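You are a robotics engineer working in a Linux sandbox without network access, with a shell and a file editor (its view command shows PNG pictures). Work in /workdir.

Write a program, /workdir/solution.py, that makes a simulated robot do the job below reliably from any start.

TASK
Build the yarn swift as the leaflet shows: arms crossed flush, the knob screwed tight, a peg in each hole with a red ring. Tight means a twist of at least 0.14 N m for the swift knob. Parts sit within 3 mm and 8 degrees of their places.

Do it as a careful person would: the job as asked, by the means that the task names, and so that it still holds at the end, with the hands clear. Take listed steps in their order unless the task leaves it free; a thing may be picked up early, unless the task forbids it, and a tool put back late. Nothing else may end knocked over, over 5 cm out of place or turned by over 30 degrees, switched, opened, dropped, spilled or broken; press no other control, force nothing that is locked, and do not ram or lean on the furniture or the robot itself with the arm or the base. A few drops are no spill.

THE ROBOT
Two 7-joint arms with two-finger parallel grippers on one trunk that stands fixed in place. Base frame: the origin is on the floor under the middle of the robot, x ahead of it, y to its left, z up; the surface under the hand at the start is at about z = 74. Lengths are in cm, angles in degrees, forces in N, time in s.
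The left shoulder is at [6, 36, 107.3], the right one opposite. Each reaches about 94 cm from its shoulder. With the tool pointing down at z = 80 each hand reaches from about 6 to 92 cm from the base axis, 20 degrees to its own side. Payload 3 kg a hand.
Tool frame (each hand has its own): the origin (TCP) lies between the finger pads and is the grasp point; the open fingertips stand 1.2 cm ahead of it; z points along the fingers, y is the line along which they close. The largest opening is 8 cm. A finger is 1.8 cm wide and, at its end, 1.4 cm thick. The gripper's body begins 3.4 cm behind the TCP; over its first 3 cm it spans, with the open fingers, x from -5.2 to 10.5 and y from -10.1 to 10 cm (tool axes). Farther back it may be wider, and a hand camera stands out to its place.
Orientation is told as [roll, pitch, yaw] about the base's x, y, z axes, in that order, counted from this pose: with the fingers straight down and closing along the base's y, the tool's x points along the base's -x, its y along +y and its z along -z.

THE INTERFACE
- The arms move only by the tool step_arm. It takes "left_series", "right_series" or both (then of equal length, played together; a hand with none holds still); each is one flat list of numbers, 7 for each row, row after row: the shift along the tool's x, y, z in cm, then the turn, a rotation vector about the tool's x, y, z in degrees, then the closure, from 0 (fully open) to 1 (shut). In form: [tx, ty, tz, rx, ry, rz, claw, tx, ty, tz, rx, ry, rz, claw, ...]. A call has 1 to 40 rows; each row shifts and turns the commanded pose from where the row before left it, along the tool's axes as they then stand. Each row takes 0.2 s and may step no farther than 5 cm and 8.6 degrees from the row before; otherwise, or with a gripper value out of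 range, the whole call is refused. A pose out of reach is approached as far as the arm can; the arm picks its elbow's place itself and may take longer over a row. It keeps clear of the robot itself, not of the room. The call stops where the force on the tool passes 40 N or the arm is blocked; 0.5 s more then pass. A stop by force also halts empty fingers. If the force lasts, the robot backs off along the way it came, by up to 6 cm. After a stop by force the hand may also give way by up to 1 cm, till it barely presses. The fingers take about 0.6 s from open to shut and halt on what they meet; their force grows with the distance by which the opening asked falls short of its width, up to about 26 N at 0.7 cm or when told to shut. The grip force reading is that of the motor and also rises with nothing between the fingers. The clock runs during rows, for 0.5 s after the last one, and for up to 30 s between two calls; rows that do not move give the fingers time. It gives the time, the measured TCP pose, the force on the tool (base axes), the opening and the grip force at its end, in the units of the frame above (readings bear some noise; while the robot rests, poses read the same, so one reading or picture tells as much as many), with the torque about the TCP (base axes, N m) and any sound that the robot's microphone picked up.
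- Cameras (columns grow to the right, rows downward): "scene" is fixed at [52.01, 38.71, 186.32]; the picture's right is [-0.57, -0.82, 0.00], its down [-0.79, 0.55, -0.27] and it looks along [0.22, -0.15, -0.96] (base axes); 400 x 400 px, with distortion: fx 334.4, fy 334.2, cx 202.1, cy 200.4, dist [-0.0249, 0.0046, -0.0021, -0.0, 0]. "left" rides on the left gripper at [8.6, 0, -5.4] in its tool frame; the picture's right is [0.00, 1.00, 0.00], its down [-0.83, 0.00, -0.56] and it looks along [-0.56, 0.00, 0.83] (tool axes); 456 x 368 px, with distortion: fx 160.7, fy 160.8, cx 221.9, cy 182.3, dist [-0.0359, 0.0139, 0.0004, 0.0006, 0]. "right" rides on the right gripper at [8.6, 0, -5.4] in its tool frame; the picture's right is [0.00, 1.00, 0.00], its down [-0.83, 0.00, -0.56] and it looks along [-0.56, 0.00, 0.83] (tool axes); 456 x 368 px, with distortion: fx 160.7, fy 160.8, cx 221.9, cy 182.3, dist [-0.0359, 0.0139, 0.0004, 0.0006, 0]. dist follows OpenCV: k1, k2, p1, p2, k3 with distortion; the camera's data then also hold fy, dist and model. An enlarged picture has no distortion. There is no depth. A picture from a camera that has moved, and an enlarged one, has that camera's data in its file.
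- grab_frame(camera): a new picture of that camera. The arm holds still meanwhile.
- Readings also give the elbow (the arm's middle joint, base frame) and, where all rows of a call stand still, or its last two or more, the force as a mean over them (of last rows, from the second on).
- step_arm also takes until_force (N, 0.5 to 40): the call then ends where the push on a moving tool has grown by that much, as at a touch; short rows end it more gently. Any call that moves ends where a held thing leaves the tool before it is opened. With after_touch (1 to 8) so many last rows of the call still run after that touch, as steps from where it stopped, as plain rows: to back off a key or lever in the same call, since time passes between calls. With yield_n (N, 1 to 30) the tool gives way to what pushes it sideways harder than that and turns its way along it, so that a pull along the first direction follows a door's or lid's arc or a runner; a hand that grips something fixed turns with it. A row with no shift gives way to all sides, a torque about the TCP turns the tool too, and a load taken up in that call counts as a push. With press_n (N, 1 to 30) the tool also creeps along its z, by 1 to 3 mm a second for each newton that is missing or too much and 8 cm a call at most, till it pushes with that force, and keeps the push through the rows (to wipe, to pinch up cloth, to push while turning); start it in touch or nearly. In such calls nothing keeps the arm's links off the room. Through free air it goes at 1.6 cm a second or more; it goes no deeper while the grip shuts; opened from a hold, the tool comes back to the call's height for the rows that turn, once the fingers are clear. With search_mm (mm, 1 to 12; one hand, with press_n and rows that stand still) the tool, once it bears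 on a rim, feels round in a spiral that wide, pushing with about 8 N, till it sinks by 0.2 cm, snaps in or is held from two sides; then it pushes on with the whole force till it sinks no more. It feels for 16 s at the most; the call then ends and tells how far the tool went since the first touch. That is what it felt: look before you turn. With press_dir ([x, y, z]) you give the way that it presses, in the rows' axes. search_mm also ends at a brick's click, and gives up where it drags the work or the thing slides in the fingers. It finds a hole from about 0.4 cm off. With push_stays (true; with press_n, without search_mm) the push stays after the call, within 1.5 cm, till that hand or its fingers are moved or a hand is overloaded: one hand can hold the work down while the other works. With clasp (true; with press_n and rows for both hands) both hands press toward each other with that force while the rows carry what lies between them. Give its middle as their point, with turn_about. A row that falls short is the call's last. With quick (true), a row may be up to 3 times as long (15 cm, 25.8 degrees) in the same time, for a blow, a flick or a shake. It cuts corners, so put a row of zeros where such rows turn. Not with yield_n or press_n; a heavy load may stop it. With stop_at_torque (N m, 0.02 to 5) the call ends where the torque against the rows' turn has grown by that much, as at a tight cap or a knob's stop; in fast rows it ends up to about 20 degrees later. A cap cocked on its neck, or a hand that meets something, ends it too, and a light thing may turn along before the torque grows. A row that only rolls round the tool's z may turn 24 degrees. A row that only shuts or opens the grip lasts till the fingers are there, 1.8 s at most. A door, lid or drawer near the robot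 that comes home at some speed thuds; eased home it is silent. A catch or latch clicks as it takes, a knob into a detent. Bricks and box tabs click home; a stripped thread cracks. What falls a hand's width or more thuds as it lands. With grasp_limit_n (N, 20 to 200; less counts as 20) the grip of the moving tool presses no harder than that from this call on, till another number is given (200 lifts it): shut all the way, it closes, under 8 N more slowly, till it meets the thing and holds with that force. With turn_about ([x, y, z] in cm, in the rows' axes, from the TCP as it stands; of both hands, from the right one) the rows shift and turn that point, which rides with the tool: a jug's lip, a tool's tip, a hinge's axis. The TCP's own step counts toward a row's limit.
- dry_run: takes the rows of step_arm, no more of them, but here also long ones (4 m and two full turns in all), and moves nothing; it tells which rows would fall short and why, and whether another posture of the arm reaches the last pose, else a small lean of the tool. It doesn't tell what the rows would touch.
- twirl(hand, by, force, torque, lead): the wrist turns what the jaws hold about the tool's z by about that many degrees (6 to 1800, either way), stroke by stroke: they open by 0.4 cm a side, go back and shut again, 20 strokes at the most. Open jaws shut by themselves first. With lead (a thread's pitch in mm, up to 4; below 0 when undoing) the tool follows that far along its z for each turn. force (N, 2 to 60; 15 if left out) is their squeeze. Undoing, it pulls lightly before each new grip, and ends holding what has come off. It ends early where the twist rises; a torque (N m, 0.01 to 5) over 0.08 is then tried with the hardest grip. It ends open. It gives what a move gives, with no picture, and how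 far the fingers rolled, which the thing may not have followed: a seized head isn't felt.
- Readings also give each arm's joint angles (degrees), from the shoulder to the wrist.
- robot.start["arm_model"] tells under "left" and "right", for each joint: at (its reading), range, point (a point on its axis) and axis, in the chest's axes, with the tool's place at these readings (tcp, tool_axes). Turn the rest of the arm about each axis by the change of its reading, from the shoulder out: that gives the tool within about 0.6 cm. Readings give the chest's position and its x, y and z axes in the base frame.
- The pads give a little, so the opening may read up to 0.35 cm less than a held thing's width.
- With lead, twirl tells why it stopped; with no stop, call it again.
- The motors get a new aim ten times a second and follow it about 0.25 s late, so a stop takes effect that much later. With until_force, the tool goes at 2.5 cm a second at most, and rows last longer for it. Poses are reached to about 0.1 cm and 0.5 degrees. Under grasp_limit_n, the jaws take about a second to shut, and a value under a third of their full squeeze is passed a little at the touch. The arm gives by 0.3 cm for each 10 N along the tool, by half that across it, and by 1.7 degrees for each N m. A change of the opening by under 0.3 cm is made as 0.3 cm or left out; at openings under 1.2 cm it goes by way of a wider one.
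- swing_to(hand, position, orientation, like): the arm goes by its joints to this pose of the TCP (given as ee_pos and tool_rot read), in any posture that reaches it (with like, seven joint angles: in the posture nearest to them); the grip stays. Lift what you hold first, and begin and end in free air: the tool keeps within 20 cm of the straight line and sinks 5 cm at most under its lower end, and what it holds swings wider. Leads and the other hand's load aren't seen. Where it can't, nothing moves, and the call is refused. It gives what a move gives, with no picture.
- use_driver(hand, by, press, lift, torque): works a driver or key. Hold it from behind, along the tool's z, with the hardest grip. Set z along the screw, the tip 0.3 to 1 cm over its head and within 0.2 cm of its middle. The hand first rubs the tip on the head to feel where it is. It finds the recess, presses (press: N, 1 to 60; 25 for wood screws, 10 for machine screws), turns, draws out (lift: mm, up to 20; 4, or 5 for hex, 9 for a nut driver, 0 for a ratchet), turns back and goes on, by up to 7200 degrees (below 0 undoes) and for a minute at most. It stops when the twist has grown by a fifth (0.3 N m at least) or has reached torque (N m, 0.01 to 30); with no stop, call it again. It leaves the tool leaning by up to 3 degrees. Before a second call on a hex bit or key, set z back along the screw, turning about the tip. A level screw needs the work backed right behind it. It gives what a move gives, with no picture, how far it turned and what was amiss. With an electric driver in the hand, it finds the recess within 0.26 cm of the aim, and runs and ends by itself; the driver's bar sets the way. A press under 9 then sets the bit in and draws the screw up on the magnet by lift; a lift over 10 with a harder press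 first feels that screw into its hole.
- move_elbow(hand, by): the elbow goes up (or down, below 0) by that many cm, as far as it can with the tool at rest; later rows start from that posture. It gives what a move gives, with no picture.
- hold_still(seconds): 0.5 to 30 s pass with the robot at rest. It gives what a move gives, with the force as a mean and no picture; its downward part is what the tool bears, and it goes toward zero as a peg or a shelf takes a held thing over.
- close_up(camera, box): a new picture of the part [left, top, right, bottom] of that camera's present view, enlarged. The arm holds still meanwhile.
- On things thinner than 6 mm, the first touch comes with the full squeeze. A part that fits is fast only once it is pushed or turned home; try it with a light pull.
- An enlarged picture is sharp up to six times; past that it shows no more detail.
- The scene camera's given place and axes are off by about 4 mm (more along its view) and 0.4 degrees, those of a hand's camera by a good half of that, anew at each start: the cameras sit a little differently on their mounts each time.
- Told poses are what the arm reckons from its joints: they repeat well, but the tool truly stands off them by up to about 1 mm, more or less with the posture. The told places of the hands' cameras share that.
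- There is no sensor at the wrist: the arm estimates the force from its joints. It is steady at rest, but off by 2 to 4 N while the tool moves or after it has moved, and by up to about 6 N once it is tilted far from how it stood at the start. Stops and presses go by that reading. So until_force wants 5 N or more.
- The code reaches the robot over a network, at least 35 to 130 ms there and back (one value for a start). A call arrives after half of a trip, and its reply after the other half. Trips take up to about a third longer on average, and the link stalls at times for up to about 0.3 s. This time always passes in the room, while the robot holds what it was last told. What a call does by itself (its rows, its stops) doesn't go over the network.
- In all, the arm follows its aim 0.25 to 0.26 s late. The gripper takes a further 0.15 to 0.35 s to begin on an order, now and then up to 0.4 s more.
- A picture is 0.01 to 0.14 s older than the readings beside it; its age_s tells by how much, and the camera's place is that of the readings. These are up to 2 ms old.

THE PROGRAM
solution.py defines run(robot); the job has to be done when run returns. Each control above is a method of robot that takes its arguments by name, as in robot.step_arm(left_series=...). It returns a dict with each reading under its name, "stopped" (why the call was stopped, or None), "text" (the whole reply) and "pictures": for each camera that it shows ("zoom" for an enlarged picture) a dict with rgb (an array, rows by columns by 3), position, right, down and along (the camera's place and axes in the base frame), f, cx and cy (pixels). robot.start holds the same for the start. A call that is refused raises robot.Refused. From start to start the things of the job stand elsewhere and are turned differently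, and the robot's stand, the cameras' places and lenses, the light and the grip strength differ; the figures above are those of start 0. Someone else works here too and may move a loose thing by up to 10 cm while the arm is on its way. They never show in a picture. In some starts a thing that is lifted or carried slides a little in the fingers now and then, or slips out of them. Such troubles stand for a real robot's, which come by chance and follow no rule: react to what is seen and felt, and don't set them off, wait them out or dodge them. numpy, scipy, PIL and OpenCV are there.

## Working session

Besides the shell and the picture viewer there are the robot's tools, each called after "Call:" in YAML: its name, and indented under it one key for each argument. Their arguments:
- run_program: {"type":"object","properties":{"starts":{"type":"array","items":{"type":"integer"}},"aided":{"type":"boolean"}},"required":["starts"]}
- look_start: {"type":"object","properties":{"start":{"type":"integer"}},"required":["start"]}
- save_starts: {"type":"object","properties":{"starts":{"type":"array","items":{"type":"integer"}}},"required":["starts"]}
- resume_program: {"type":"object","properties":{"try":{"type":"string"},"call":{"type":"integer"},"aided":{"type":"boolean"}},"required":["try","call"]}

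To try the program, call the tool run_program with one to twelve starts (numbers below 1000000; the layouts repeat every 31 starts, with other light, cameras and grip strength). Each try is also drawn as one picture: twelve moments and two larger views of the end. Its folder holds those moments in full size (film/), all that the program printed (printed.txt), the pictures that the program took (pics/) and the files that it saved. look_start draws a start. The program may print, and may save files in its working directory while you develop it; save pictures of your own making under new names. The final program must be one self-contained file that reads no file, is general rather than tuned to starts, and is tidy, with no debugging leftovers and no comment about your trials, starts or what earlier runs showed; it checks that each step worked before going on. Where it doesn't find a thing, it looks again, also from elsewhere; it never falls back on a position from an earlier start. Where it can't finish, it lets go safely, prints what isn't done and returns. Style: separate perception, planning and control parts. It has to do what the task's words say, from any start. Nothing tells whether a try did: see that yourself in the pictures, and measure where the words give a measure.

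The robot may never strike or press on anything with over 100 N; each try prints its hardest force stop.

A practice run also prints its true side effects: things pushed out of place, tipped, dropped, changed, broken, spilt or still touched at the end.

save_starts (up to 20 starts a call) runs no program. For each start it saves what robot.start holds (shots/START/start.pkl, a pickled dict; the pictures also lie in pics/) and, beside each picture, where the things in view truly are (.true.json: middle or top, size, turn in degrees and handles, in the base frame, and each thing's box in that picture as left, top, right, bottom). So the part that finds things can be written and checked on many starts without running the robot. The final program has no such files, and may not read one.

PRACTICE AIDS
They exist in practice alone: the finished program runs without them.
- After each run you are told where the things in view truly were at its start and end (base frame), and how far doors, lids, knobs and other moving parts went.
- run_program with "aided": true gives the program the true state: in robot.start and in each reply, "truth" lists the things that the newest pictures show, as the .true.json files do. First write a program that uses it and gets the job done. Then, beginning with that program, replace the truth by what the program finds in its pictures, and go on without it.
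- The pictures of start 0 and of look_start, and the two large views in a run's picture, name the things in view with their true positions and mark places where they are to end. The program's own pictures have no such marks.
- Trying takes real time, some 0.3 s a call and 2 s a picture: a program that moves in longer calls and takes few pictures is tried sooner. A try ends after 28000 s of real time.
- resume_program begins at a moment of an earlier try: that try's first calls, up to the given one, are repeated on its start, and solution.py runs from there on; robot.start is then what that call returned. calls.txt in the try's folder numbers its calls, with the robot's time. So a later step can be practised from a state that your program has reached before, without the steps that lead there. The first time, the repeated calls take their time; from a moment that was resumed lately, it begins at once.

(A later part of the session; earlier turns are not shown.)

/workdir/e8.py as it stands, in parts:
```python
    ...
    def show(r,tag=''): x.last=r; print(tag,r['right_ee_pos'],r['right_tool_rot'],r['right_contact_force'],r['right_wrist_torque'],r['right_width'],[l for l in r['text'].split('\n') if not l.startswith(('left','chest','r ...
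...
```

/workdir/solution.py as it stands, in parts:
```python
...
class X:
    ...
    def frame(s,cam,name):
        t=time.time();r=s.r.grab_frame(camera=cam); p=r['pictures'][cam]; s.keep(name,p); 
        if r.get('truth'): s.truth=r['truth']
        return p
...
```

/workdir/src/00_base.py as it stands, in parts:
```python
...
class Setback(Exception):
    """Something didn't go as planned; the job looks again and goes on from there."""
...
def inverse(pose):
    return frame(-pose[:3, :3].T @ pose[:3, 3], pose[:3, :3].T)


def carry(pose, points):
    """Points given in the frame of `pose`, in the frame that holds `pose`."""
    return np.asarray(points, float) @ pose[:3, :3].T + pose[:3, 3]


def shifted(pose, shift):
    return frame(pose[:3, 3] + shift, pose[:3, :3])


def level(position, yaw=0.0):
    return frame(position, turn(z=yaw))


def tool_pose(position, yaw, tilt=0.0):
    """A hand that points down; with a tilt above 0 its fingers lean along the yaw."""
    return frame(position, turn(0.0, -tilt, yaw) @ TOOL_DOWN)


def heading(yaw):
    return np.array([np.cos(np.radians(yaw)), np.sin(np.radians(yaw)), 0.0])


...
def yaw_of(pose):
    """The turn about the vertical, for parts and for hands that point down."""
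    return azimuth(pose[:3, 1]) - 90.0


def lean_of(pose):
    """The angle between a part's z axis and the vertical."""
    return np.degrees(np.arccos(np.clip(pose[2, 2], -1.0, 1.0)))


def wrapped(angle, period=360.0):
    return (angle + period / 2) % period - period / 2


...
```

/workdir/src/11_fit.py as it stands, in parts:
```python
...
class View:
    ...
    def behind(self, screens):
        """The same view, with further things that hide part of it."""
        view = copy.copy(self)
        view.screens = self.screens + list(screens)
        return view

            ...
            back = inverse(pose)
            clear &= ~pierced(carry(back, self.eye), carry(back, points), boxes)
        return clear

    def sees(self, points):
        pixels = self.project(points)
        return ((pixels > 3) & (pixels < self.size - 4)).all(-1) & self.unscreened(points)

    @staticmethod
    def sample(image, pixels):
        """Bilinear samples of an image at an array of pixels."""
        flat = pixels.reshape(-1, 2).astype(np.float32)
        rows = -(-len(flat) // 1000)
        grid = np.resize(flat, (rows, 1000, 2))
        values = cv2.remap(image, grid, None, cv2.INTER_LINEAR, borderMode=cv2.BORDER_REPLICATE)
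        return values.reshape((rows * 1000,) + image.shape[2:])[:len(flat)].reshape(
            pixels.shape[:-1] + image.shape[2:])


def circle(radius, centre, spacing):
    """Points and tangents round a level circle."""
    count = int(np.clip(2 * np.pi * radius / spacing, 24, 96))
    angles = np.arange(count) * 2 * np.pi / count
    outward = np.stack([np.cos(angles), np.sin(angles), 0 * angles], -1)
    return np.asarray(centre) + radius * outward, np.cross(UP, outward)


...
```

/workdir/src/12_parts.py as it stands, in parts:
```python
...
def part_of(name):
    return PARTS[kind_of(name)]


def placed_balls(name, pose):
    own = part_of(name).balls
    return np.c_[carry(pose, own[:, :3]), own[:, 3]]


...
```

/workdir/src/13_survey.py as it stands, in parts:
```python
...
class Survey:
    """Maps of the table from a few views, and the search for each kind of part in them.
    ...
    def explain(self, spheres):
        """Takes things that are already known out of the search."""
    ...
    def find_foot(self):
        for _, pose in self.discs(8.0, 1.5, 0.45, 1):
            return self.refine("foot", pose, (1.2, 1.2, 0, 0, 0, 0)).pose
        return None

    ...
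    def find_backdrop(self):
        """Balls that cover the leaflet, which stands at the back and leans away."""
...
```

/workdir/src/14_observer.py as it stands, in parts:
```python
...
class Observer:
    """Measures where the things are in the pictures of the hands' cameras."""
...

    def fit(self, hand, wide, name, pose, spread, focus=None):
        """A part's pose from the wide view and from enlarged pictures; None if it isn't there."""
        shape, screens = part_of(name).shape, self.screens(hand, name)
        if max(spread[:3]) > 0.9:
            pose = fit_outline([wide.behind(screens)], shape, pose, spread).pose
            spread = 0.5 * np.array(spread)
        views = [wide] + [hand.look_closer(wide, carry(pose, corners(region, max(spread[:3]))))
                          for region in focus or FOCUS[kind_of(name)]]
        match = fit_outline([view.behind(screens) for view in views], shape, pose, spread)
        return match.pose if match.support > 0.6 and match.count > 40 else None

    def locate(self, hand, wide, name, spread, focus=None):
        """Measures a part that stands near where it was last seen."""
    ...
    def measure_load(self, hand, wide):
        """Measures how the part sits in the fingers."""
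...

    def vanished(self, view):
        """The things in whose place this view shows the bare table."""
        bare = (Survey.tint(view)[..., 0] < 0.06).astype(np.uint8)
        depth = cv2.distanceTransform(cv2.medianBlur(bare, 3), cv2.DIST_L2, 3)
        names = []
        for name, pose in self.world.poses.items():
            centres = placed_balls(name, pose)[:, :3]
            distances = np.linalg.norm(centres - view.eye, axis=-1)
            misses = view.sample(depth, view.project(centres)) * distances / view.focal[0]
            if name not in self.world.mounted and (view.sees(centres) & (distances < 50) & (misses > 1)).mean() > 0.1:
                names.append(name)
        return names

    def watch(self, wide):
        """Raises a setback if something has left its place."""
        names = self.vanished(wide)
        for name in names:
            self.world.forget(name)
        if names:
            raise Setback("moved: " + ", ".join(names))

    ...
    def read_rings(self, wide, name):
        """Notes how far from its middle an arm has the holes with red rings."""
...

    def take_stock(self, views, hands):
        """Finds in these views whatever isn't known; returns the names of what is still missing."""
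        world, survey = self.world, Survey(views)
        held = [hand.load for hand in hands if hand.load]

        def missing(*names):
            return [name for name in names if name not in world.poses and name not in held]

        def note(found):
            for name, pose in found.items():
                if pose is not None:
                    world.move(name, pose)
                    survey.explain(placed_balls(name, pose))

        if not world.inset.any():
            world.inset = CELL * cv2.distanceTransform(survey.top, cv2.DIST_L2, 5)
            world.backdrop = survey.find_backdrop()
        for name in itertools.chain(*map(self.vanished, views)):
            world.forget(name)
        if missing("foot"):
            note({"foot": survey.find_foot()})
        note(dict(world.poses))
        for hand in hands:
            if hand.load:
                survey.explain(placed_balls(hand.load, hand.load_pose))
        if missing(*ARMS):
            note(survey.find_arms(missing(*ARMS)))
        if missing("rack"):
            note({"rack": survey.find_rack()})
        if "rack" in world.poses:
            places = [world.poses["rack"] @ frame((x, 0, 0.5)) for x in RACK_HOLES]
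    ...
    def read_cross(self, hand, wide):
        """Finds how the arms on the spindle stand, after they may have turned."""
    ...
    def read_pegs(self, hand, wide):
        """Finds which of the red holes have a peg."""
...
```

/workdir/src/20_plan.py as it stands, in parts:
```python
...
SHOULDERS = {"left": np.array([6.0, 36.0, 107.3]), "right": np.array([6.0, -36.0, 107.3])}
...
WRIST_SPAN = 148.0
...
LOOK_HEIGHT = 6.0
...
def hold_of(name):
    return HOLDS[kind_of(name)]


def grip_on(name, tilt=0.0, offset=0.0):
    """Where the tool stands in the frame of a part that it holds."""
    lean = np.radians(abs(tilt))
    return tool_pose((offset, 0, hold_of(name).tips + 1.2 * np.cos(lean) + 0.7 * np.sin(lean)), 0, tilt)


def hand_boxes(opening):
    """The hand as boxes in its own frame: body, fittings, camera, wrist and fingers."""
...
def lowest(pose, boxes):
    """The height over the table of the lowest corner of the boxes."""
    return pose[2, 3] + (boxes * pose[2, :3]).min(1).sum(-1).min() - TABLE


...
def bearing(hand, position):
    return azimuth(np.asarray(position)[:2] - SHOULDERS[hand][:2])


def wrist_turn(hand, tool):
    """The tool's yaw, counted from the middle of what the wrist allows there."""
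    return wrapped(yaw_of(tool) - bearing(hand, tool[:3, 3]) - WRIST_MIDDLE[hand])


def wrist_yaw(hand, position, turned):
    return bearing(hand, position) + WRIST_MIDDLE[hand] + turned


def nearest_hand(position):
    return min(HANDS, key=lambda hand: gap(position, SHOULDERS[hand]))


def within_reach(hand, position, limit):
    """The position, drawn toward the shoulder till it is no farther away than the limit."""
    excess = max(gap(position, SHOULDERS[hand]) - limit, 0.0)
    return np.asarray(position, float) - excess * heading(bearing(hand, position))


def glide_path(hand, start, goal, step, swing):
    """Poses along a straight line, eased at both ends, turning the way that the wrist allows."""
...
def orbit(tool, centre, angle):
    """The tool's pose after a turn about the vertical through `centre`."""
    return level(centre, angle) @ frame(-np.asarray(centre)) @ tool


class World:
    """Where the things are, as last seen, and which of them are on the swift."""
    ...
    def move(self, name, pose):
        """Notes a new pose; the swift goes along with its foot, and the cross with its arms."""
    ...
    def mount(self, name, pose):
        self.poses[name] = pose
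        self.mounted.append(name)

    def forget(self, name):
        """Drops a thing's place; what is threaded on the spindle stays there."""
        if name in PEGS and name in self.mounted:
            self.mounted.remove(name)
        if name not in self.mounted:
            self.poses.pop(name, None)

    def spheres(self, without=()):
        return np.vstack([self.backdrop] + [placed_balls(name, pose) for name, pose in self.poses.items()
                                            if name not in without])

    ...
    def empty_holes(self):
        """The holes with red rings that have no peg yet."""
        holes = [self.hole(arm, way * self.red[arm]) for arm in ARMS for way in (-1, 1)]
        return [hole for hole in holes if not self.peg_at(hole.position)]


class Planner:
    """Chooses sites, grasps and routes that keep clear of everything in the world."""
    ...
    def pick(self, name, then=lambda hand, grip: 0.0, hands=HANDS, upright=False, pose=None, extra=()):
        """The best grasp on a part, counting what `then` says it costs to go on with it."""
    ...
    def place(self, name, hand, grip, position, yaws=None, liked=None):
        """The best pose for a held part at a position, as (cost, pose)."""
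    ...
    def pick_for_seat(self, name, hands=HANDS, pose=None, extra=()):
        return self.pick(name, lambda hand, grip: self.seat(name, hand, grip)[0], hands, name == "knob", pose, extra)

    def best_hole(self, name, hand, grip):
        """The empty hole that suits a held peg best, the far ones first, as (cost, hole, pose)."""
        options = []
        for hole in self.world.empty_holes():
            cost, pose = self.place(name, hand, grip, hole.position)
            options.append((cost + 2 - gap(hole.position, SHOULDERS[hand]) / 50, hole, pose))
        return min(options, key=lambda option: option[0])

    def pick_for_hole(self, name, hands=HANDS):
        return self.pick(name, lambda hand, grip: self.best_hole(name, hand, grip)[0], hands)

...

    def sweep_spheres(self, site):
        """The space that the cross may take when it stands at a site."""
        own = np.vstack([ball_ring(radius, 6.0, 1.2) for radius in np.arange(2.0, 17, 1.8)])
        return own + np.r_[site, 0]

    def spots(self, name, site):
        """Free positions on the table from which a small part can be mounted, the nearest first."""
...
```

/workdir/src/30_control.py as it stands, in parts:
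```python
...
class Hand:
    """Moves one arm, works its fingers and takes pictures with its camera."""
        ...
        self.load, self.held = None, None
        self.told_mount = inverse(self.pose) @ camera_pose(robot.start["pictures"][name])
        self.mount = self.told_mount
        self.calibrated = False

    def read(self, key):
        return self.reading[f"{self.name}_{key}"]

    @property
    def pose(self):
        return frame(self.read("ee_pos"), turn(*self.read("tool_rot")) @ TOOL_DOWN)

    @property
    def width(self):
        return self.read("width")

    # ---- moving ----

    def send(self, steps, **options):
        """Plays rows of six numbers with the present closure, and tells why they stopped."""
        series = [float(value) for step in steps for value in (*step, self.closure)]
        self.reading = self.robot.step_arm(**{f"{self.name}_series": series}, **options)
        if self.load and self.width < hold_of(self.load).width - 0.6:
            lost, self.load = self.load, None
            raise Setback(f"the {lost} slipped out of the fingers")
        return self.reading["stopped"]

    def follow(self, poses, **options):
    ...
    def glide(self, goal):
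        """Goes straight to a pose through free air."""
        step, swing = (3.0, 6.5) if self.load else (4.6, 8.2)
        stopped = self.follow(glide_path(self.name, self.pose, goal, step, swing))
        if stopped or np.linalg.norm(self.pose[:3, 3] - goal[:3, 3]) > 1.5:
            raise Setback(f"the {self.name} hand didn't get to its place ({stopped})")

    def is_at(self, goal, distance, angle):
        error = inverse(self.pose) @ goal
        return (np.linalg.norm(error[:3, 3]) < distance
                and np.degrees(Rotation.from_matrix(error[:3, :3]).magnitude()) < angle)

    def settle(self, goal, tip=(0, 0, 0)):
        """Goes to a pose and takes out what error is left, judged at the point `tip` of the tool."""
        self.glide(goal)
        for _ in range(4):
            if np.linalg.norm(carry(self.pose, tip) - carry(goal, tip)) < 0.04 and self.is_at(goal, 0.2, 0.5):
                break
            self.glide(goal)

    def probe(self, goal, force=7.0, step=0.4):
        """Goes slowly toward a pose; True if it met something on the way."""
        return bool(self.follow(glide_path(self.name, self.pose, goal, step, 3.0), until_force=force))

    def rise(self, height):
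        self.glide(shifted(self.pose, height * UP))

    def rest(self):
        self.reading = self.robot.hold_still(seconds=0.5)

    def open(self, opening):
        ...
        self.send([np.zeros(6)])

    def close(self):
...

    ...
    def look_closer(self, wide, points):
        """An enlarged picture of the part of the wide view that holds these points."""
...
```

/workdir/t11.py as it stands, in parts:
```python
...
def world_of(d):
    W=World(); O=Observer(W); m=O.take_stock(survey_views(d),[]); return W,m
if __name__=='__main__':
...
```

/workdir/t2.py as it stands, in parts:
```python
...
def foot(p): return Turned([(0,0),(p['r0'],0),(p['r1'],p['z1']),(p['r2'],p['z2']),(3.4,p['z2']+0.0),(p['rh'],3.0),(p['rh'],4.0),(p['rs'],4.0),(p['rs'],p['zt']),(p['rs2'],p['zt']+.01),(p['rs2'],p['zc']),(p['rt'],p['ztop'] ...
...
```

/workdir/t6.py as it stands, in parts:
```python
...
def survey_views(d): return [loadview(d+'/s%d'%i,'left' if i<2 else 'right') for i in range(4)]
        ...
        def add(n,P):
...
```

View /tmp/m1.png

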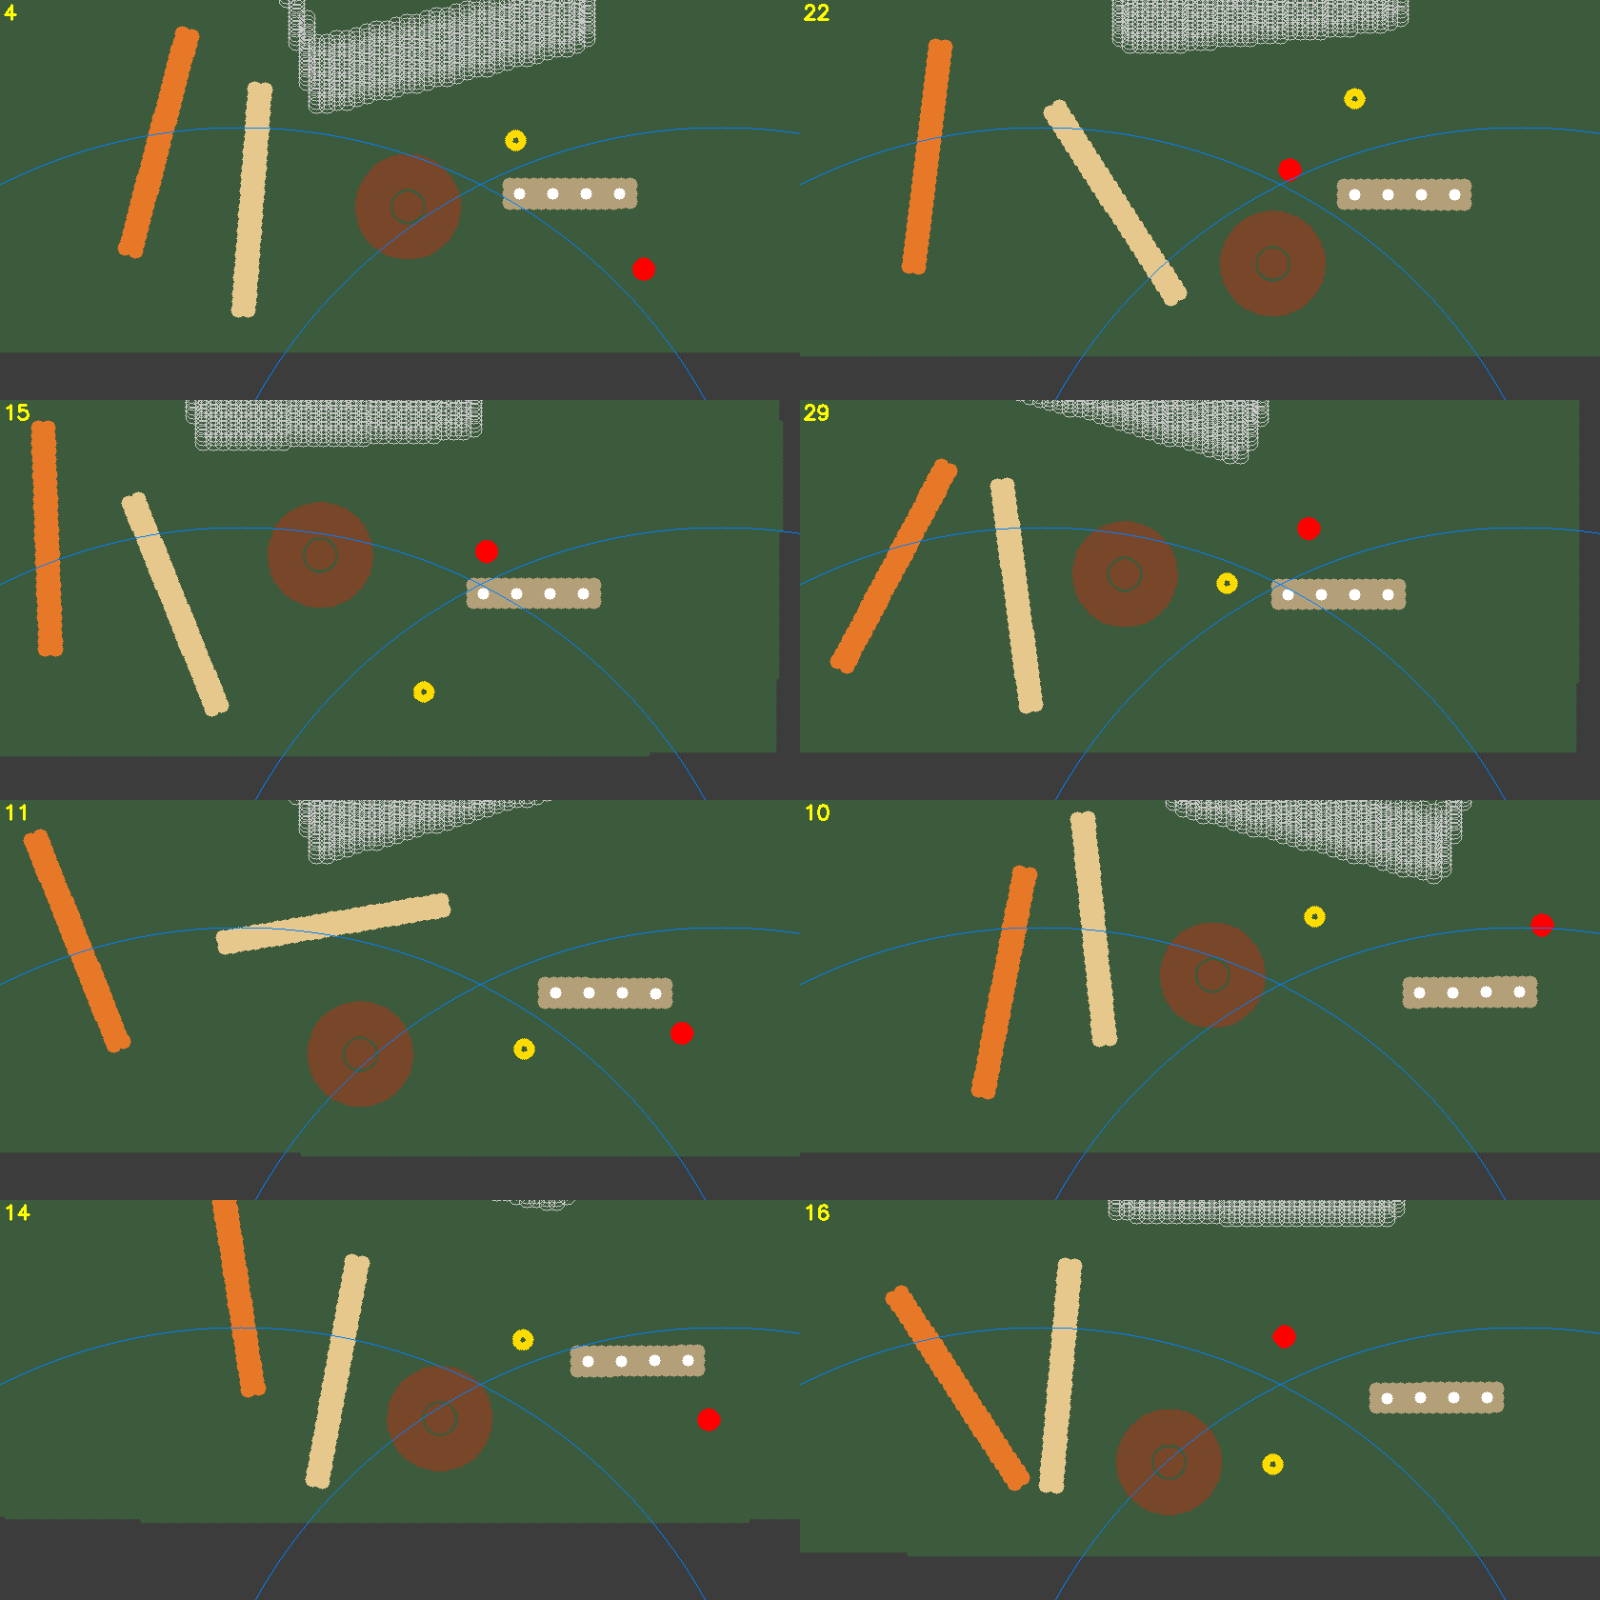

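```bash
cd /workdir && python3 - <<'E'
def sub(f,a,b,n=1):
    s=open(f).read(); assert a in s,(f,a); open(f,'w').write(s.replace(a,b,n))
C='src/30_control.py'
sub(C,'''    # ---- moving ----
''','''    @property
    def load_pose(self):
        return self.pose @ self.held

    @property
    def grip(self):
        """Where the tool stands in the frame of its load."""
        return inverse(self.held)

    # ---- moving ----
''')
sub(C,'''        if stopped or np.linalg.norm(self.pose[:3, 3] - goal[:3, 3]) > 1.5:''','''        if stopped or not self.is_at(goal, 1.5, 6):''')
sub(C,'''    def rest(self):
        self.reading = self.robot.hold_still(seconds=0.5)
''','''    def rest(self, seconds=0.5):
        self.reading = self.robot.hold_still(seconds=seconds)

    def twist(self):
        """The torque about the vertical on the resting tool."""
        self.rest(1.5)
        return self.read("wrist_torque")[2]
''')
sub('src/20_plan.py','''    def sweep_spheres(''','''    def mountable(self, name, site):
        """Whether a small part can be taken from where it lies to the spindle when its turn comes."""
        return self.pick_for_seat(name, extra=[self.sweep_spheres(site)] * (name == "knob")) is not None

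    def sweep_spheres(''')
E
cat > src/40_job.py <<'E'


# =============================================================================
# Control: the job, step by step
# =============================================================================

PARKING = {"left": tool_pose((45, 48, 105), 0), "right": tool_pose((45, -48, 105), 0)}
SURVEY_STOPS = (("left", 54), ("right", -2), ("right", -28), ("left", 26))
SURVEY_ROUNDS = ((62, 103, 0, 8), (56, 98, 35, 20), (66, 101, -35, 0))  # x, z, yaw, tilt
TIGHT = 0.19
PATIENCE = 25


class Job:
    """Builds the swift; after any setback it looks round again and takes up the step that is due."""

    def __init__(self, robot):
        self.robot = robot
        self.hands = {name: Hand(robot, name) for name in HANDS}
        self.world = World()
        self.planner = Planner(self.world)
        self.observer = Observer(self.world)
        self.errand = None
        self.tight = False

    def run(self):
        for _ in range(PATIENCE):
            try:
                self.look_around()
                while self.advance():
                    pass
                break
            except (Setback, self.robot.Refused) as setback:
                print("setback:", setback)
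        self.finish()

    def advance(self):
        """Does the next step; False once nothing is left to do."""
        world = self.world
        due = [name for name in SEAT if name not in world.mounted]
        if self.errand:
            hand, deliver = self.errand
            if hand.load:
                deliver(hand)
            self.errand = None
        elif len(due) >= 3 and self.make_room():
            pass
        elif due:
            self.fetch(due[0], lambda hands: self.planner.pick_for_seat(due[0], hands), self.thread_on)
        elif not self.tight:
            self.screw_down()
        elif world.empty_holes():
            self.next_peg()
        else:
            self.inspect()
            return bool(world.empty_holes())
        return True

    def finish(self):
        for hand in self.hands.values():
            try:
                self.park(hand)
            except (Setback, self.robot.Refused) as setback:
                print("setback:", setback)
        undone = [f"the {name} isn't mounted" for name in SEAT if name not in self.world.mounted]
        undone += ["the knob isn't tight"] * (not self.tight)
        undone += [f"{name} isn't in a red hole" for name in PEGS if name not in self.world.mounted]
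        print("Not done: " + "; ".join(undone) if undone else "The swift is built.")

    # ---- getting about ----

    def travel(self, hand, goal):
        load = hand.load and (hand.load, hand.held)
        route = self.planner.route(hand.name, hand.pose, goal, hand.width, load)
        if route is None:
            raise Setback(f"the {hand.name} hand has no clear way")
        for pose in route:
            if not hand.is_at(pose, 0.3, 1):
                hand.glide(pose)

    def park(self, hand):
        if not hand.is_at(PARKING[hand.name], 2, 10):
            self.travel(hand, PARKING[hand.name])

    def ready(self, name):
        """The hand of this name, with the other one out of its way and its camera calibrated."""
        hand = self.hands[name]
        for other in self.hands.values():
            if other is not hand:
                self.park(other)
        if not hand.calibrated:
            self.calibrate(hand)
        return hand

    # ---- looking ----

    def look(self, hand):
        wide = hand.look()
        self.observer.watch(wide)
        return wide

    def look_around(self):
        """Surveys the table, again from elsewhere while anything is missing."""
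        hands = self.hands.values()
        for hand in hands:
            if hand.closure == 1 and not hand.load:
                hand.open(min(hand.width + 1.5, 8))
        for x, z, yaw, tilt in SURVEY_ROUNDS:
            views = []
            for hand in hands:
                if self.world.poses:
                    self.park(hand)
            for name, y in SURVEY_STOPS:
                self.travel(self.hands[name], tool_pose((x, y, z), yaw, tilt))
                views.append(self.observer.past_load(self.hands[name]))
            survey = self.observer.start_survey(views, hands)
            if "lower arm" in self.world.mounted and "foot" in self.world.poses:
                self.inspect()
            missing = self.observer.take_stock(survey, hands)
            if not missing:
                return
        print("not found:", ", ".join(missing))

    def calibrate(self, hand):
        """Shows the hand's camera the foot or the rack from several sides."""
        poses = self.world.poses
        name = min((name for name in ("foot", "rack") if name in poses),
                   key=lambda name: gap(poses[name][:3, 3], SHOULDERS[hand.name]))
        sightings = []
        for turned, height in ((0, 25), (110, 19), (55, 25), (0, 19), (-55, 25), (-110, 19)):
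            position = within_reach(hand.name, poses[name][:3, 3] + height * UP, 70)
            self.travel(hand, tool_pose(position, wrist_yaw(hand.name, position, turned)))
            wide = self.look(hand)
            sightings.append([wide, hand.look_closer(wide, placed_balls(name, poses[name])[:, :3])])
        self.observer.calibrate(hand, name, sightings)

    def inspect(self):
        """Looks at the swift from above, to see how the cross stands and where it has pegs."""
        axis = self.world.axis
        hand = self.ready(self.errand[0].name if self.errand else nearest_hand(axis))
        toward = bearing(hand.name, axis)
        self.travel(hand, tool_pose(within_reach(hand.name, axis - 5 * heading(toward) + 28 * UP, 72), toward))
        wide = self.observer.past_load(hand)
        self.observer.read_cross(hand, wide)
        if self.tight:
            self.observer.read_pegs(hand, wide)

    # ---- taking and leaving ----

    def reach_for(self, name, choose):
        """Brings open fingers round a part; `choose` plans the grasp for the hands that it is given."""
        def planned(hands):
            grasp = choose(hands) if name in self.world.poses else None
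            if grasp is None:
                raise Setback(f"no hand can take the {name}")
            return grasp, shifted(grasp.pose @ grasp.grip, LOOK_HEIGHT * UP)

        hand = self.ready(planned(HANDS)[0].hand)
        grasp, above = planned([hand.name])
        for _ in range(3):
            hand.open(grasp.opening)
            self.travel(hand, above)
            wide = self.look(hand)
            self.observer.locate(hand, wide, name, (1.2, 1.2, 0.15, 0, 0, 3 * (name in ARMS)))
            if name in ARMS:
                self.observer.read_rings(wide, name)
            grasp, above = planned([hand.name])
            if hand.is_at(above, 2, 20):
                break
        hand.open(grasp.opening)
        self.travel(hand, above)
        hand.settle(above)
        goal, before = grasp.pose @ grasp.grip, self.world.poses[name][:3, 3]
        if hand.probe(goal, step=0.5) and hand.pose[2, 3] > goal[2, 3] + 0.25:
            self.world.forget(name)
            raise Setback(f"the fingers met something on the way to the {name}")
        pose = self.observer.locate(hand, hand.look(), name, (0.4, 0.4, 0.15, 0, 0, 1.5 * (name in ARMS)))
        hand.settle(shifted(goal, (pose[:3, 3] - before) * [1, 1, 0]))
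        return hand, grasp

    def clasp(self, hand, name):
        hand.close()
        if abs(hand.width - hold_of(name).width + 0.05) > 0.35:
            self.world.forget(name)
            raise Setback(f"the fingers didn't close on the {name}")

    def fetch(self, name, choose, deliver):
        """Picks a part up, and notes what is to be done with it."""
        hand, grasp = self.reach_for(name, choose)
        self.clasp(hand, name)
        offset = carry(inverse(hand.pose), self.world.poses[name][:3, 3]) * [1, 0, 1]
        hand.load, hand.held = name, frame(offset, grasp.grip[:3, :3].T)
        self.world.forget(name)
        self.errand = hand, deliver
        hand.follow(glide_path(hand.name, hand.pose, shifted(hand.pose, 2.5 * UP), 0.7, 3))

    def release(self, hand):
        """Lets go of the load, and looks at it from above."""
        hand.open(hold_of(hand.load).openings[-1])
        hand.rise(LOOK_HEIGHT)
        return hand.look()

    def set_down(self, hand, position):
        name = hand.load
        _, pose = self.planner.place(name, hand.name, hand.grip, position)
        if pose is None:
            raise Setback(f"the {name} can't be set down there")
        self.travel(hand, shifted(pose, 3 * UP) @ hand.grip)
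        self.observer.measure_load(hand, self.look(hand))
        hand.settle(shifted(pose, 1.0 * UP) @ hand.grip)
        if hand.probe(pose @ hand.grip, step=0.3) and hand.load_pose[2, 3] > pose[2, 3] + 0.4:
            raise Setback(f"something lies under the {name}")
        self.world.move(name, pose)
        self.observer.locate(hand, self.release(hand), name, (0.6, 0.6, 0.15, 0, 0, 0))

    def relocate(self, name, position):
        def choose(hands):
            return self.planner.pick(name, lambda hand, grip: self.planner.place(name, hand, grip, position)[0], hands)

        self.fetch(name, choose, lambda hand: self.set_down(hand, position))

    def make_room(self):
        """Moves one thing that isn't well placed for building; False if all are."""
        world, planner = self.world, self.planner
        site = planner.site() if not world.mounted else world.axis
        if site is None:
            raise Setback("there is no room to build")
        small = [name for name in ("ring", "knob") if name in world.poses and name not in world.mounted]
        if gap(site, world.axis) > 1:
            small = [name for name in small if gap(world.poses[name][:3, 3], site) < 11.5]
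            if not small:
                self.relocate("foot", site)
                return True
        else:
            small = [name for name in small if not planner.mountable(name, site)]
        for name in small:
            spot = next(planner.spots(name, site), None)
            if spot is None:
                raise Setback(f"there is no room for the {name}")
            self.relocate(name, spot)
            return True
        return False

    # ---- the spindle ----

    def thread_on(self, hand):
        """Lowers the held part over the spindle into its seat."""
        name, world = hand.load, self.world
        _, seat = self.planner.seat(name, hand.name, hand.grip)
        if seat is None:
            raise Setback(f"the {name} can't be brought to the spindle")
        yaw, tip = yaw_of(seat), (SPINDLE_TOP - SEAT[name]) * UP
        for _ in range(4):
            aside = 5 * heading(yaw + 90) * (name in ARMS)
            if (aside @ heading(bearing(hand.name, world.axis))) > 0:
                aside = -aside
            self.travel(hand, shifted(level(world.axis + SEAT[name] * UP, yaw), tip + 2.5 * UP + aside) @ hand.grip)
            wide = self.look(hand)
            self.observer.measure_load(hand, wide)
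            self.observer.locate(hand, wide, "foot", (0.8, 0.8, 0.2, 0, 0, 0))
            if name == "upper arm":
                lower = self.observer.locate(hand, wide, "lower arm", (0.2, 0.2, 0.2, 1, 1, 4))
                yaw += wrapped(yaw_of(lower) + 90 - yaw, 180)
            seat = level(world.axis + SEAT[name] * UP, yaw)
            hand.glide(shifted(seat, tip + 1.2 * UP) @ hand.grip)
            hand.settle(shifted(seat, tip + 0.3 * UP) @ hand.grip, hand.held[:3, 3])
            if self.start_thread(hand, seat) if name == "knob" else self.lower_onto(hand, seat):
                return
            hand.glide(shifted(seat, tip + 1.5 * UP) @ hand.grip)
        raise Setback(f"the {name} doesn't go on the spindle")

    def lower_onto(self, hand, seat):
        """Slides the held part down the spindle and leaves it; False if it doesn't get there."""
        name, world = hand.load, self.world
        floor = SEAT["lower arm"] + ARM_HEIGHT if name == "upper arm" else SEAT[name]
        rest = max(0.05, floor + 0.1 - lowest(seat @ hand.grip, hand_boxes(hand.width)[7:]) + world.axis[2] - TABLE)
        entry = SPINDLE_TOP - SEAT[name] - 0.6
        for height, step in ((entry, 0.15), (rest, 0.3)):
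            if hand.probe(shifted(seat, height * UP) @ hand.grip, step=step):
                break
        if hand.load_pose[2, 3] - seat[2, 3] > rest + 0.5:
            return False
        world.poses[name] = seat
        pose = self.observer.locate(hand, self.release(hand), name, (0.3, 0.3, 0.8, 2, 2, 3 * (name in ARMS)))
        if abs(pose[2, 3] - seat[2, 3]) > 0.25 or gap(pose[:3, 3], seat[:3, 3]) > 0.6:
            raise Setback(f"the {name} isn't in its seat")
        world.mount(name, pose)
        return True

    def start_thread(self, hand, seat):
        """Sets the knob on the spindle and gives it its first turn; False if it isn't on it."""
        top = self.world.axis[2] + SPINDLE_TOP
        hand.probe(shifted(seat, (top - 0.3 - seat[2, 3]) * UP) @ hand.grip, force=5, step=0.1)
        tool, centre = hand.pose, hand.load_pose[:3, 3]
        angles = np.arange(8, wrist_turn(hand.name, tool) + WRIST_SPAN - 8, 8)
        hand.follow([orbit(tool, centre, -angle) for angle in angles], press_n=4)
        self.world.mount("knob", level(hand.load_pose[:3, 3]))
        hand.open(hold_of("knob").openings[0])
        return True

    def screw_down(self):
        """Turns the knob stroke by stroke; the push on it keeps the foot from turning along too soon."""
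        world = self.world
        name = min(HANDS, key=lambda name: gap(self.hands[name].pose[:3, 3], world.axis)
                   + 100 * (gap(world.axis, SHOULDERS[name]) > 79))
        hand, push = self.ready(name), 6
        for _ in range(16):
            hand.open(hold_of("knob").openings[0])
            start = level(world.poses["knob"][:3, 3], wrist_yaw(name, world.axis, WRIST_SPAN - 5)) @ grip_on("knob")
            if gap(hand.pose[:3, 3], world.axis) < 1.5 and hand.pose[2, 3] < start[2, 3] + 1:
                hand.roll(wrist_turn(name, hand.pose) - WRIST_SPAN + 5)
            else:
                self.travel(hand, shifted(start, LOOK_HEIGHT * UP))
                knob = self.observer.locate(hand, hand.look(), "knob", (1, 1, 0.6, 0, 0, 0))
                start = frame(knob[:3, 3] + grip_on("knob")[:3, 3], start[:3, :3])
                hand.settle(shifted(start, 3 * UP))
                hand.probe(start)
            knob = self.observer.locate(hand, hand.look(), "knob", (0.5, 0.5, 0.4, 0, 0, 0))
            hand.settle(frame(knob[:3, 3] + grip_on("knob")[:3, 3], start[:3, :3]))
            self.clasp(hand, "knob")
            hand.send([np.zeros(6)] * 4, press_n=push, push_stays=True)
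            hand.roll(2 * WRIST_SPAN - 10, press_n=push, push_stays=True, stop_at_torque=0.22)
            loaded = hand.twist()
            hand.open(hold_of("knob").openings[0])
            twist = loaded - hand.twist()
            height = knob[2, 3] - world.axis[2] - SEAT["knob"]
            print("stroke", height, twist)
            if twist > TIGHT and height < 0.3:
                self.tight = True
                hand.rise(LOOK_HEIGHT)
                self.inspect()
                return
            if twist > 0.1 and height < 0.3:
                push = min(push + 1.5, 10)
        raise Setback("the knob doesn't get tight")

    # ---- the pegs ----

    def next_peg(self):
        planner = self.planner
        grasps = {name: planner.pick_for_hole(name) for name in PEGS
                  if name in self.world.poses and name not in self.world.mounted}
        names = [name for name in grasps if grasps[name]]
        if not names:
            raise Setback("no peg can be brought to a hole")
        name = min(names, key=lambda name: grasps[name].cost)
        self.fetch(name, lambda hands: planner.pick_for_hole(name, hands), self.plant)

    def plant(self, hand):
        """Stands the held peg in a hole with a red ring."""
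        name, world = hand.load, self.world
        _, hole, seat = self.planner.best_hole(name, hand.name, hand.grip)
        if seat is None:
            raise Setback("no empty hole is in reach")
        focus = [np.add(box(1.7, 1.7, 0.5, ARM_HEIGHT), (hole.offset, 0, 0))]
        for _ in range(4):
            self.travel(hand, shifted(seat, (TENON + 3) * UP) @ hand.grip)
            wide = self.look(hand)
            self.observer.measure_load(hand, wide)
            self.observer.locate(hand, wide, hole.arm, (0.5, 0.5, 0.2, 1, 1, 3), focus)
            seat = frame(world.hole(hole.arm, hole.offset).position, seat[:3, :3])
            hand.settle(shifted(seat, (TENON + 0.3) * UP) @ hand.grip, hand.held[:3, 3])
            hand.probe(shifted(seat, 0.7 * UP) @ hand.grip, step=0.15)
            if self.observer.depth_in_hole(hand, hole, focus) > 0.5:
                hand.probe(shifted(seat, 0.05 * UP) @ hand.grip, step=0.2)
                world.poses[name] = seat
                pose = self.observer.locate(hand, self.release(hand), name, (0.5, 0.5, 0.8, 3, 3, 0),
                                            [box(0.9, 0.9, TENON, PEG_LENGTH)])
                if pose[2, 3] > seat[2, 3] + 0.25:
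                    raise Setback("the peg isn't down in its hole")
                world.mount(name, pose)
                return
            hand.rise(2)
        raise Setback("the peg doesn't go into its hole")


def run(robot):
    Job(robot).run()
E
python3 - <<'E'
def sub(f,a,b,n=1):
    s=open(f).read(); assert a in s,(f,a); open(f,'w').write(s.replace(a,b,n))
O='/workdir/src/14_observer.py'
sub(O,'''    def take_stock(self, views, hands):
        """Finds in these views whatever isn't known; returns the names of what is still missing."""
        world, survey = self.world, Survey(views)
        held = [hand.load for hand in hands if hand.load]
''','''    def start_survey(self, views, hands):
        """Maps the table from these views, drops the things that have left their places, and finds the foot."""
        world, survey = self.world, Survey(views)
        if not world.inset.any():
            world.inset = CELL * cv2.distanceTransform(survey.top, cv2.DIST_L2, 5)
            world.backdrop = survey.find_backdrop()
        for name in itertools.chain(*map(self.vanished, views)):
            world.forget(name)
        if "foot" not in world.poses and all(hand.load != "foot" for hand in hands):
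            pose = survey.find_foot()
            if pose is not None:
                world.move("foot", pose)
        return survey

    def take_stock(self, survey, hands):
        """Searches for whatever isn't known; returns the names of what is still missing."""
        world, held = self.world, [hand.load for hand in hands]
''')
sub(O,'''        if not world.inset.any():
            world.inset = CELL * cv2.distanceTransform(survey.top, cv2.DIST_L2, 5)
            world.backdrop = survey.find_backdrop()
        for name in itertools.chain(*map(self.vanished, views)):
            world.forget(name)
        if missing("foot"):
            note({"foot": survey.find_foot()})
        note(dict(world.poses))
''','''        survey.explain(world.spheres()[len(world.backdrop):])
''')
sub(O,'''    def fit(self, hand''','''    @staticmethod
    def past_load(hand):
        """A wide view in which the hand's load is left out."""
        return hand.look().behind([(hand.load_pose, part_of(hand.load).boxes)] if hand.load else [])

    def fit(self, hand''')
sub(O,'''    def vanished(''','''    def depth_in_hole(self, hand, hole, focus):
        """How far the tip of the held peg is under the arm's top; an arm that it pushes on tips away."""
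        pose = self.fit(hand, hand.look(), hole.arm, self.world.poses[hole.arm], (0.3, 0.3, 0.3, 1, 5, 2), focus)
        if pose is None:
            return 0.0
        x, y, z = carry(inverse(pose), hand.load_pose[:3, 3])
        return ARM_HEIGHT - z if np.hypot(x - hole.offset, y) < 0.6 else 0.0

    def vanished(''')
sub('/workdir/src/30_control.py','''    def rise(self''','''    def roll(self, angle, **options):
        """Turns the tool about its own axis, clockwise as seen from above."""
        count = int(np.ceil(abs(angle) / 22)) or 1
        return self.send([(0, 0, 0, 0, 0, angle / count)] * count, **options)

    def rise(self''')
sub('/workdir/t11.py','O.take_stock(survey_views(d),[])','O.take_stock(O.start_survey(survey_views(d),[]),[])')
E
cat > debug.py <<'E'


# ---------------- development hooks (not part of the final program) ----------------
import pickle as _pk, time as _tm, traceback as _tb
np.set_printoptions(precision=2, suppress=True, linewidth=200)
_S = dict(n=0, calls=0, job=None, last=None)
def _t(): return "[%4d %6.1f]" % (_S["calls"], _S["last"]["time_s"] if _S["last"] else 0)
def _ps(p): return "None" if p is None else "%s y%.1f l%.1f" % (p[:3, 3], yaw_of(p), lean_of(p))
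class _Robot:
    def __init__(s, r): s._r = r; s.start = r.start; s.Refused = r.Refused
    def __getattr__(s, k):
        f = getattr(s._r, k)
        def g(**a):
            r = f(**a); _S["calls"] += 1
            if "time_s" in r: _S["last"] = r
            if r.get("stopped"):
                h = "left" if "left_series" in a else "right"
                print(_t(), "   STOP", r["stopped"][:90], r[h + "_ee_pos"], r[h + "_contact_force"])
            for l in r.get("text", "").split("\n"):
                if "sound" in l or "heard" in l or "thud" in l or "click" in l: print(_t(), "   SOUND", l)
            return r
        return g
_fo = fit_outline
def fit_outline(views, shape, pose, spread):
    m = _fo(views, shape, pose, spread); _S["match"] = (views, shape, m); return m
def _draw(views, shape, m, txt):
    ims = []
    for v in views:
        im = cv2.resize(v.rgb[:, :, ::-1].astype(np.uint8), None, fx=1.5, fy=1.5, interpolation=cv2.INTER_CUBIC)
        for e in m.edges:
            if e.view is v:
                hit = ((np.abs(e.offsets) < 1.5) & (e.weights > 0.4)).any(-1)
                for q, h in zip(e.pixels, hit):
                    cv2.circle(im, (int(round((q[0] + .5) * 1.5 - .5)), int(round((q[1] + .5) * 1.5 - .5))), 1, (0, 255, 0) if h else (255, 0, 255), -1)
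        ims.append(cv2.resize(im, (684, 552)))
    im = np.hstack(ims); cv2.putText(im, txt, (3, 16), 0, .55, (0, 255, 255), 1); return im
def _dump(v): return dict(rgb=v.rgb.astype(np.uint8), focal=v.focal, centre=v.centre, lens=v.lens, camera=v.camera, tool=v.tool, screens=v.screens)
_fit = Observer.fit
def _fit2(self, hand, wide, name, pose, spread, focus=None):
    p = _fit(self, hand, wide, name, pose, spread, focus); views, shape, m = _S["match"]; _S["n"] += 1
    d = inverse(pose) @ m.pose
    txt = "f%03d %s %s%s sup %.2f n%d" % (_S["n"], hand.name[0], "held " * (hand.load == name), name, m.support, m.count)
    print(_t(), "  ", txt, _ps(m.pose), "d", d[:3, 3], Rotation.from_matrix(d[:3, :3]).as_rotvec(degrees=True), "" if p is not None else "FAIL")
    cv2.imwrite("f%03d.jpg" % _S["n"], _draw(views, shape, m, txt), [1, 85])
    if p is None or m.support < 0.75 or _KEEP: _pk.dump(dict(views=[_dump(v) for v in views], name=name, pose=pose, spread=spread, result=m.pose), open("f%03d.pkl" % _S["n"], "wb"))
    return p
Observer.fit = _fit2
_ss = Observer.start_survey
def _ss2(self, views, hands):
    _S["n"] += 1; print(_t(), "survey s%03d" % _S["n"])
    cv2.imwrite("s%03d.jpg" % _S["n"], np.vstack([np.hstack([v.rgb[:, :, ::-1] for v in views[k:k + 2]]) for k in range(0, len(views), 2)]).astype(np.uint8))
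    _pk.dump(dict(views=[_dump(v) for v in views], world=self.world.__dict__), open("s%03d.pkl" % _S["n"], "wb"))
    return _ss(self, views, hands)
Observer.start_survey = _ss2
def _wrap(cls, name, show=lambda s, r, *a: ""):
    if not hasattr(cls, name): return
    f = getattr(cls, name)
    def g(s, *a, **k):
        if cls is Job: print(_t(), name, *[x.name + ":" + str(x.load) if isinstance(x, Hand) else x for x in a if not callable(x) and np.ndim(x) < 2])
        r = f(s, *a, **k); t = show(s, r, *a)
        if t: print(_t(), "   ->", name, t)
        return r
    setattr(cls, name, g)
for _n in ("set_down", "relocate", "thread_on", "start_thread", "screw_down", "plant", "inspect", "look_around", "calibrate", "rake", "drag", "spin"): _wrap(Job, _n)
_wrap(Job, "lower_onto", lambda s, r, *a: str(r))
_wrap(Job, "reach_for", lambda s, r, *a: "%s open %.1f cost %.1f tool %s %s" % (r[0].name, r[1].opening, r[1].cost, r[0].read("ee_pos"), r[0].read("tool_rot")))
_wrap(Observer, "take_stock", lambda s, r, *a: "missing %s " % r + " ".join("%s %s" % (n, p[:3, 3].round(1)) for n, p in s.world.poses.items()))
_wrap(Observer, "calibrate", lambda s, r, h, *a: "%s %s" % ((inverse(h.told_mount) @ h.mount)[:3, 3], Rotation.from_matrix((inverse(h.told_mount) @ h.mount)[:3, :3]).as_rotvec(degrees=True)))
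_wrap(Observer, "depth_in_hole", lambda s, r, *a: "%.2f" % r)
_wrap(Observer, "read_rings", lambda s, r, *a: str(s.world.red))
_wrap(Hand, "close", lambda s, r: "width %.2f" % s.width)
_KEEP = False
_run = run
def run(robot):
    try: _run(_Robot(robot))
    except Exception: _tb.print_exc(file=__import__("sys").stdout)
    print(_t(), "end")
E
cat > build.sh <<'E'
#!/bin/bash
cd /workdir; cat src/[0-9]*.py > solution.py; [ "$1" = final ] || cat debug.py >> solution.py; python3 -m py_compile solution.py && wc -l solution.py
E
chmod +x build.sh; sed -i 's/^PATIENCE = 25/PATIENCE = 3/' src/40_job.py; ./build.sh
```

```text
1834 solution.py
```

Call:
run_program:
  starts: [2]

```text
start 2: the program ran to its end; ended at 915 s after 794 calls; force stops 0; side effects: none; picture: runs/018_start2/film.png
truly, at the start (base frame, cm): swift foot middle [70.0, 9.6, 78.2], turned -157.0 degrees; bearing ring middle [64.1, -31.2, 74.5], turned -59.0 degrees; lower swift arm middle [79.6, 29.4, 75.0], turned -5.0 degrees; upper swift arm middle [81.6, 38.1, 75.0], turned -8.0 degrees; skein peg middle [76.0, -21.0, 79.9], turned -90.0 degrees; skein peg middle [76.0, -26.0, 79.9], turned -90.0 degrees; skein peg middle [76.0, -31.0, 79.9], turned -90.0 degrees; skein peg middle [76.0, -36.0, 79.9], turned -90.0 degrees; swift knob middle [63.9, -18.7, 75.3], turned 171.0 degrees; leaflet middle [98.1, 1.1, 87.3], turned -102.0 degrees
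truly, at the end (base frame, cm): swift foot middle [61.5, 6.3, 78.2], turned 154.0 degrees; lower swift arm middle [61.5, 6.3, 80.0], turned 89.0 degrees; upper swift arm middle [61.5, 6.3, 80.0], turned 179.0 degrees; skein peg middle [76.0, -21.0, 79.9], turned -90.0 degrees; skein peg middle [76.0, -26.0, 79.9], turned -90.0 degrees; skein peg middle [76.0, -31.0, 79.9], turned -90.0 degrees; skein peg middle [76.0, -36.0, 79.9], turned -90.0 degrees; swift knob middle [61.5, 6.3, 82.5], turned -63.0 degrees
0.03 -0.03] [0. 0. 0.] 
[ 705  816.3]    -> close width 3.32
[ 707  818.6]    STOP stopped in row 2 (left hand): the torque grew by the amount asked; the commanded pose is n [61.36, 6.39, 82.89] [-1.0, -1.6, 1.0]
stroke -0.029684131894211596 -0.06
[ 715  827.3]    f062 l knob sup 0.83 n304 [61.4   6.51 81.22] y0.4 l0.0 d [ 0.08 -0.07  0.02] [0. 0. 0.] 
[ 717  829.9]    -> close width 3.34
[ 719  832.3]    STOP stopped in row 2 (left hand): the torque grew by the amount asked; the commanded pose is n [61.34, 6.37, 83.06] [-2.2, 0.0, 1.9]
stroke -0.005645232116362031 0.05
[ 727  840.2]    f063 l knob sup 0.86 n306 [61.41  6.5  81.22] y0.4 l0.0 d [ 0.   -0.01  0.  ] [0. 0. 0.] 
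[ 733  846.1]    -> close width 3.34
[ 735  848.5]    STOP stopped in row 2 (left hand): the torque grew by the amount asked; the commanded pose is n [61.47, 6.44, 83.0] [-1.9, -2.6, 1.8]
stroke -0.005194460725303607 -0.009999999999999998
[ 743  856.5]    f064 l knob sup 0.85 n304 [61.47  6.43 81.22] y0.4 l0.0 d [ 0.06 -0.07 -0.  ] [0. 0. 0.] 
[ 747  860.7]    -> close width 3.32
[ 749  863.0]    STOP stopped in row 2 (left hand): the torque grew by the amount asked; the commanded pose is n [61.45, 6.36, 83.03] [0.2, -3.3, 0.2]
stroke -0.007844347352642167 0.009999999999999995
[ 757  870.9]    f065 l knob sup 0.85 n306 [61.45  6.4  81.22] y0.4 l0.0 d [-0.01 -0.03  0.  ] [0. 0. 0.] 
[ 759  873.9]    -> close width 3.32
[ 761  876.2]    STOP stopped in row 2 (left hand): the torque grew by the amount asked; the commanded pose is n [61.49, 6.35, 83.01] [-0.9, -0.4, 2.0]
stroke -0.0068279482060349395 -0.020000000000000004
[ 769  884.1]    f066 l knob sup 0.83 n306 [61.44  6.35 81.22] y0.4 l0.0 d [-0.02 -0.06 -0.01] [0. 0. 0.] 
[ 771  886.9]    -> close width 3.32
[ 773  889.2]    STOP stopped in row 2 (left hand): the torque grew by the amount asked; the commanded pose is n [61.48, 6.31, 83.06] [-0.4, -1.2, 1.0]
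stroke -0.011951365341301035 0.07999999999999999
[ 781  897.1]    f067 l knob sup 0.82 n300 [61.43  6.28 81.21] y0.4 l0.0 d [-0.   -0.06 -0.  ] [0. 0. 0.] 
[ 787  902.8]    -> close width 3.30
[ 789  905.1]    STOP stopped in row 2 (left hand): the torque grew by the amount asked; the commanded pose is n [61.44, 6.24, 82.99] [-0.7, -1.4, 2.3]
stroke -0.014168170468747299 0.060000000000000005
setback: the knob doesn't get tight
Not done: the knob isn't tight; peg 1 isn't in a red hole; peg 2 isn't in a red hole; peg 3 isn't in a red hole; peg 4 isn't in a red hole
[ 794  914.9] end
```

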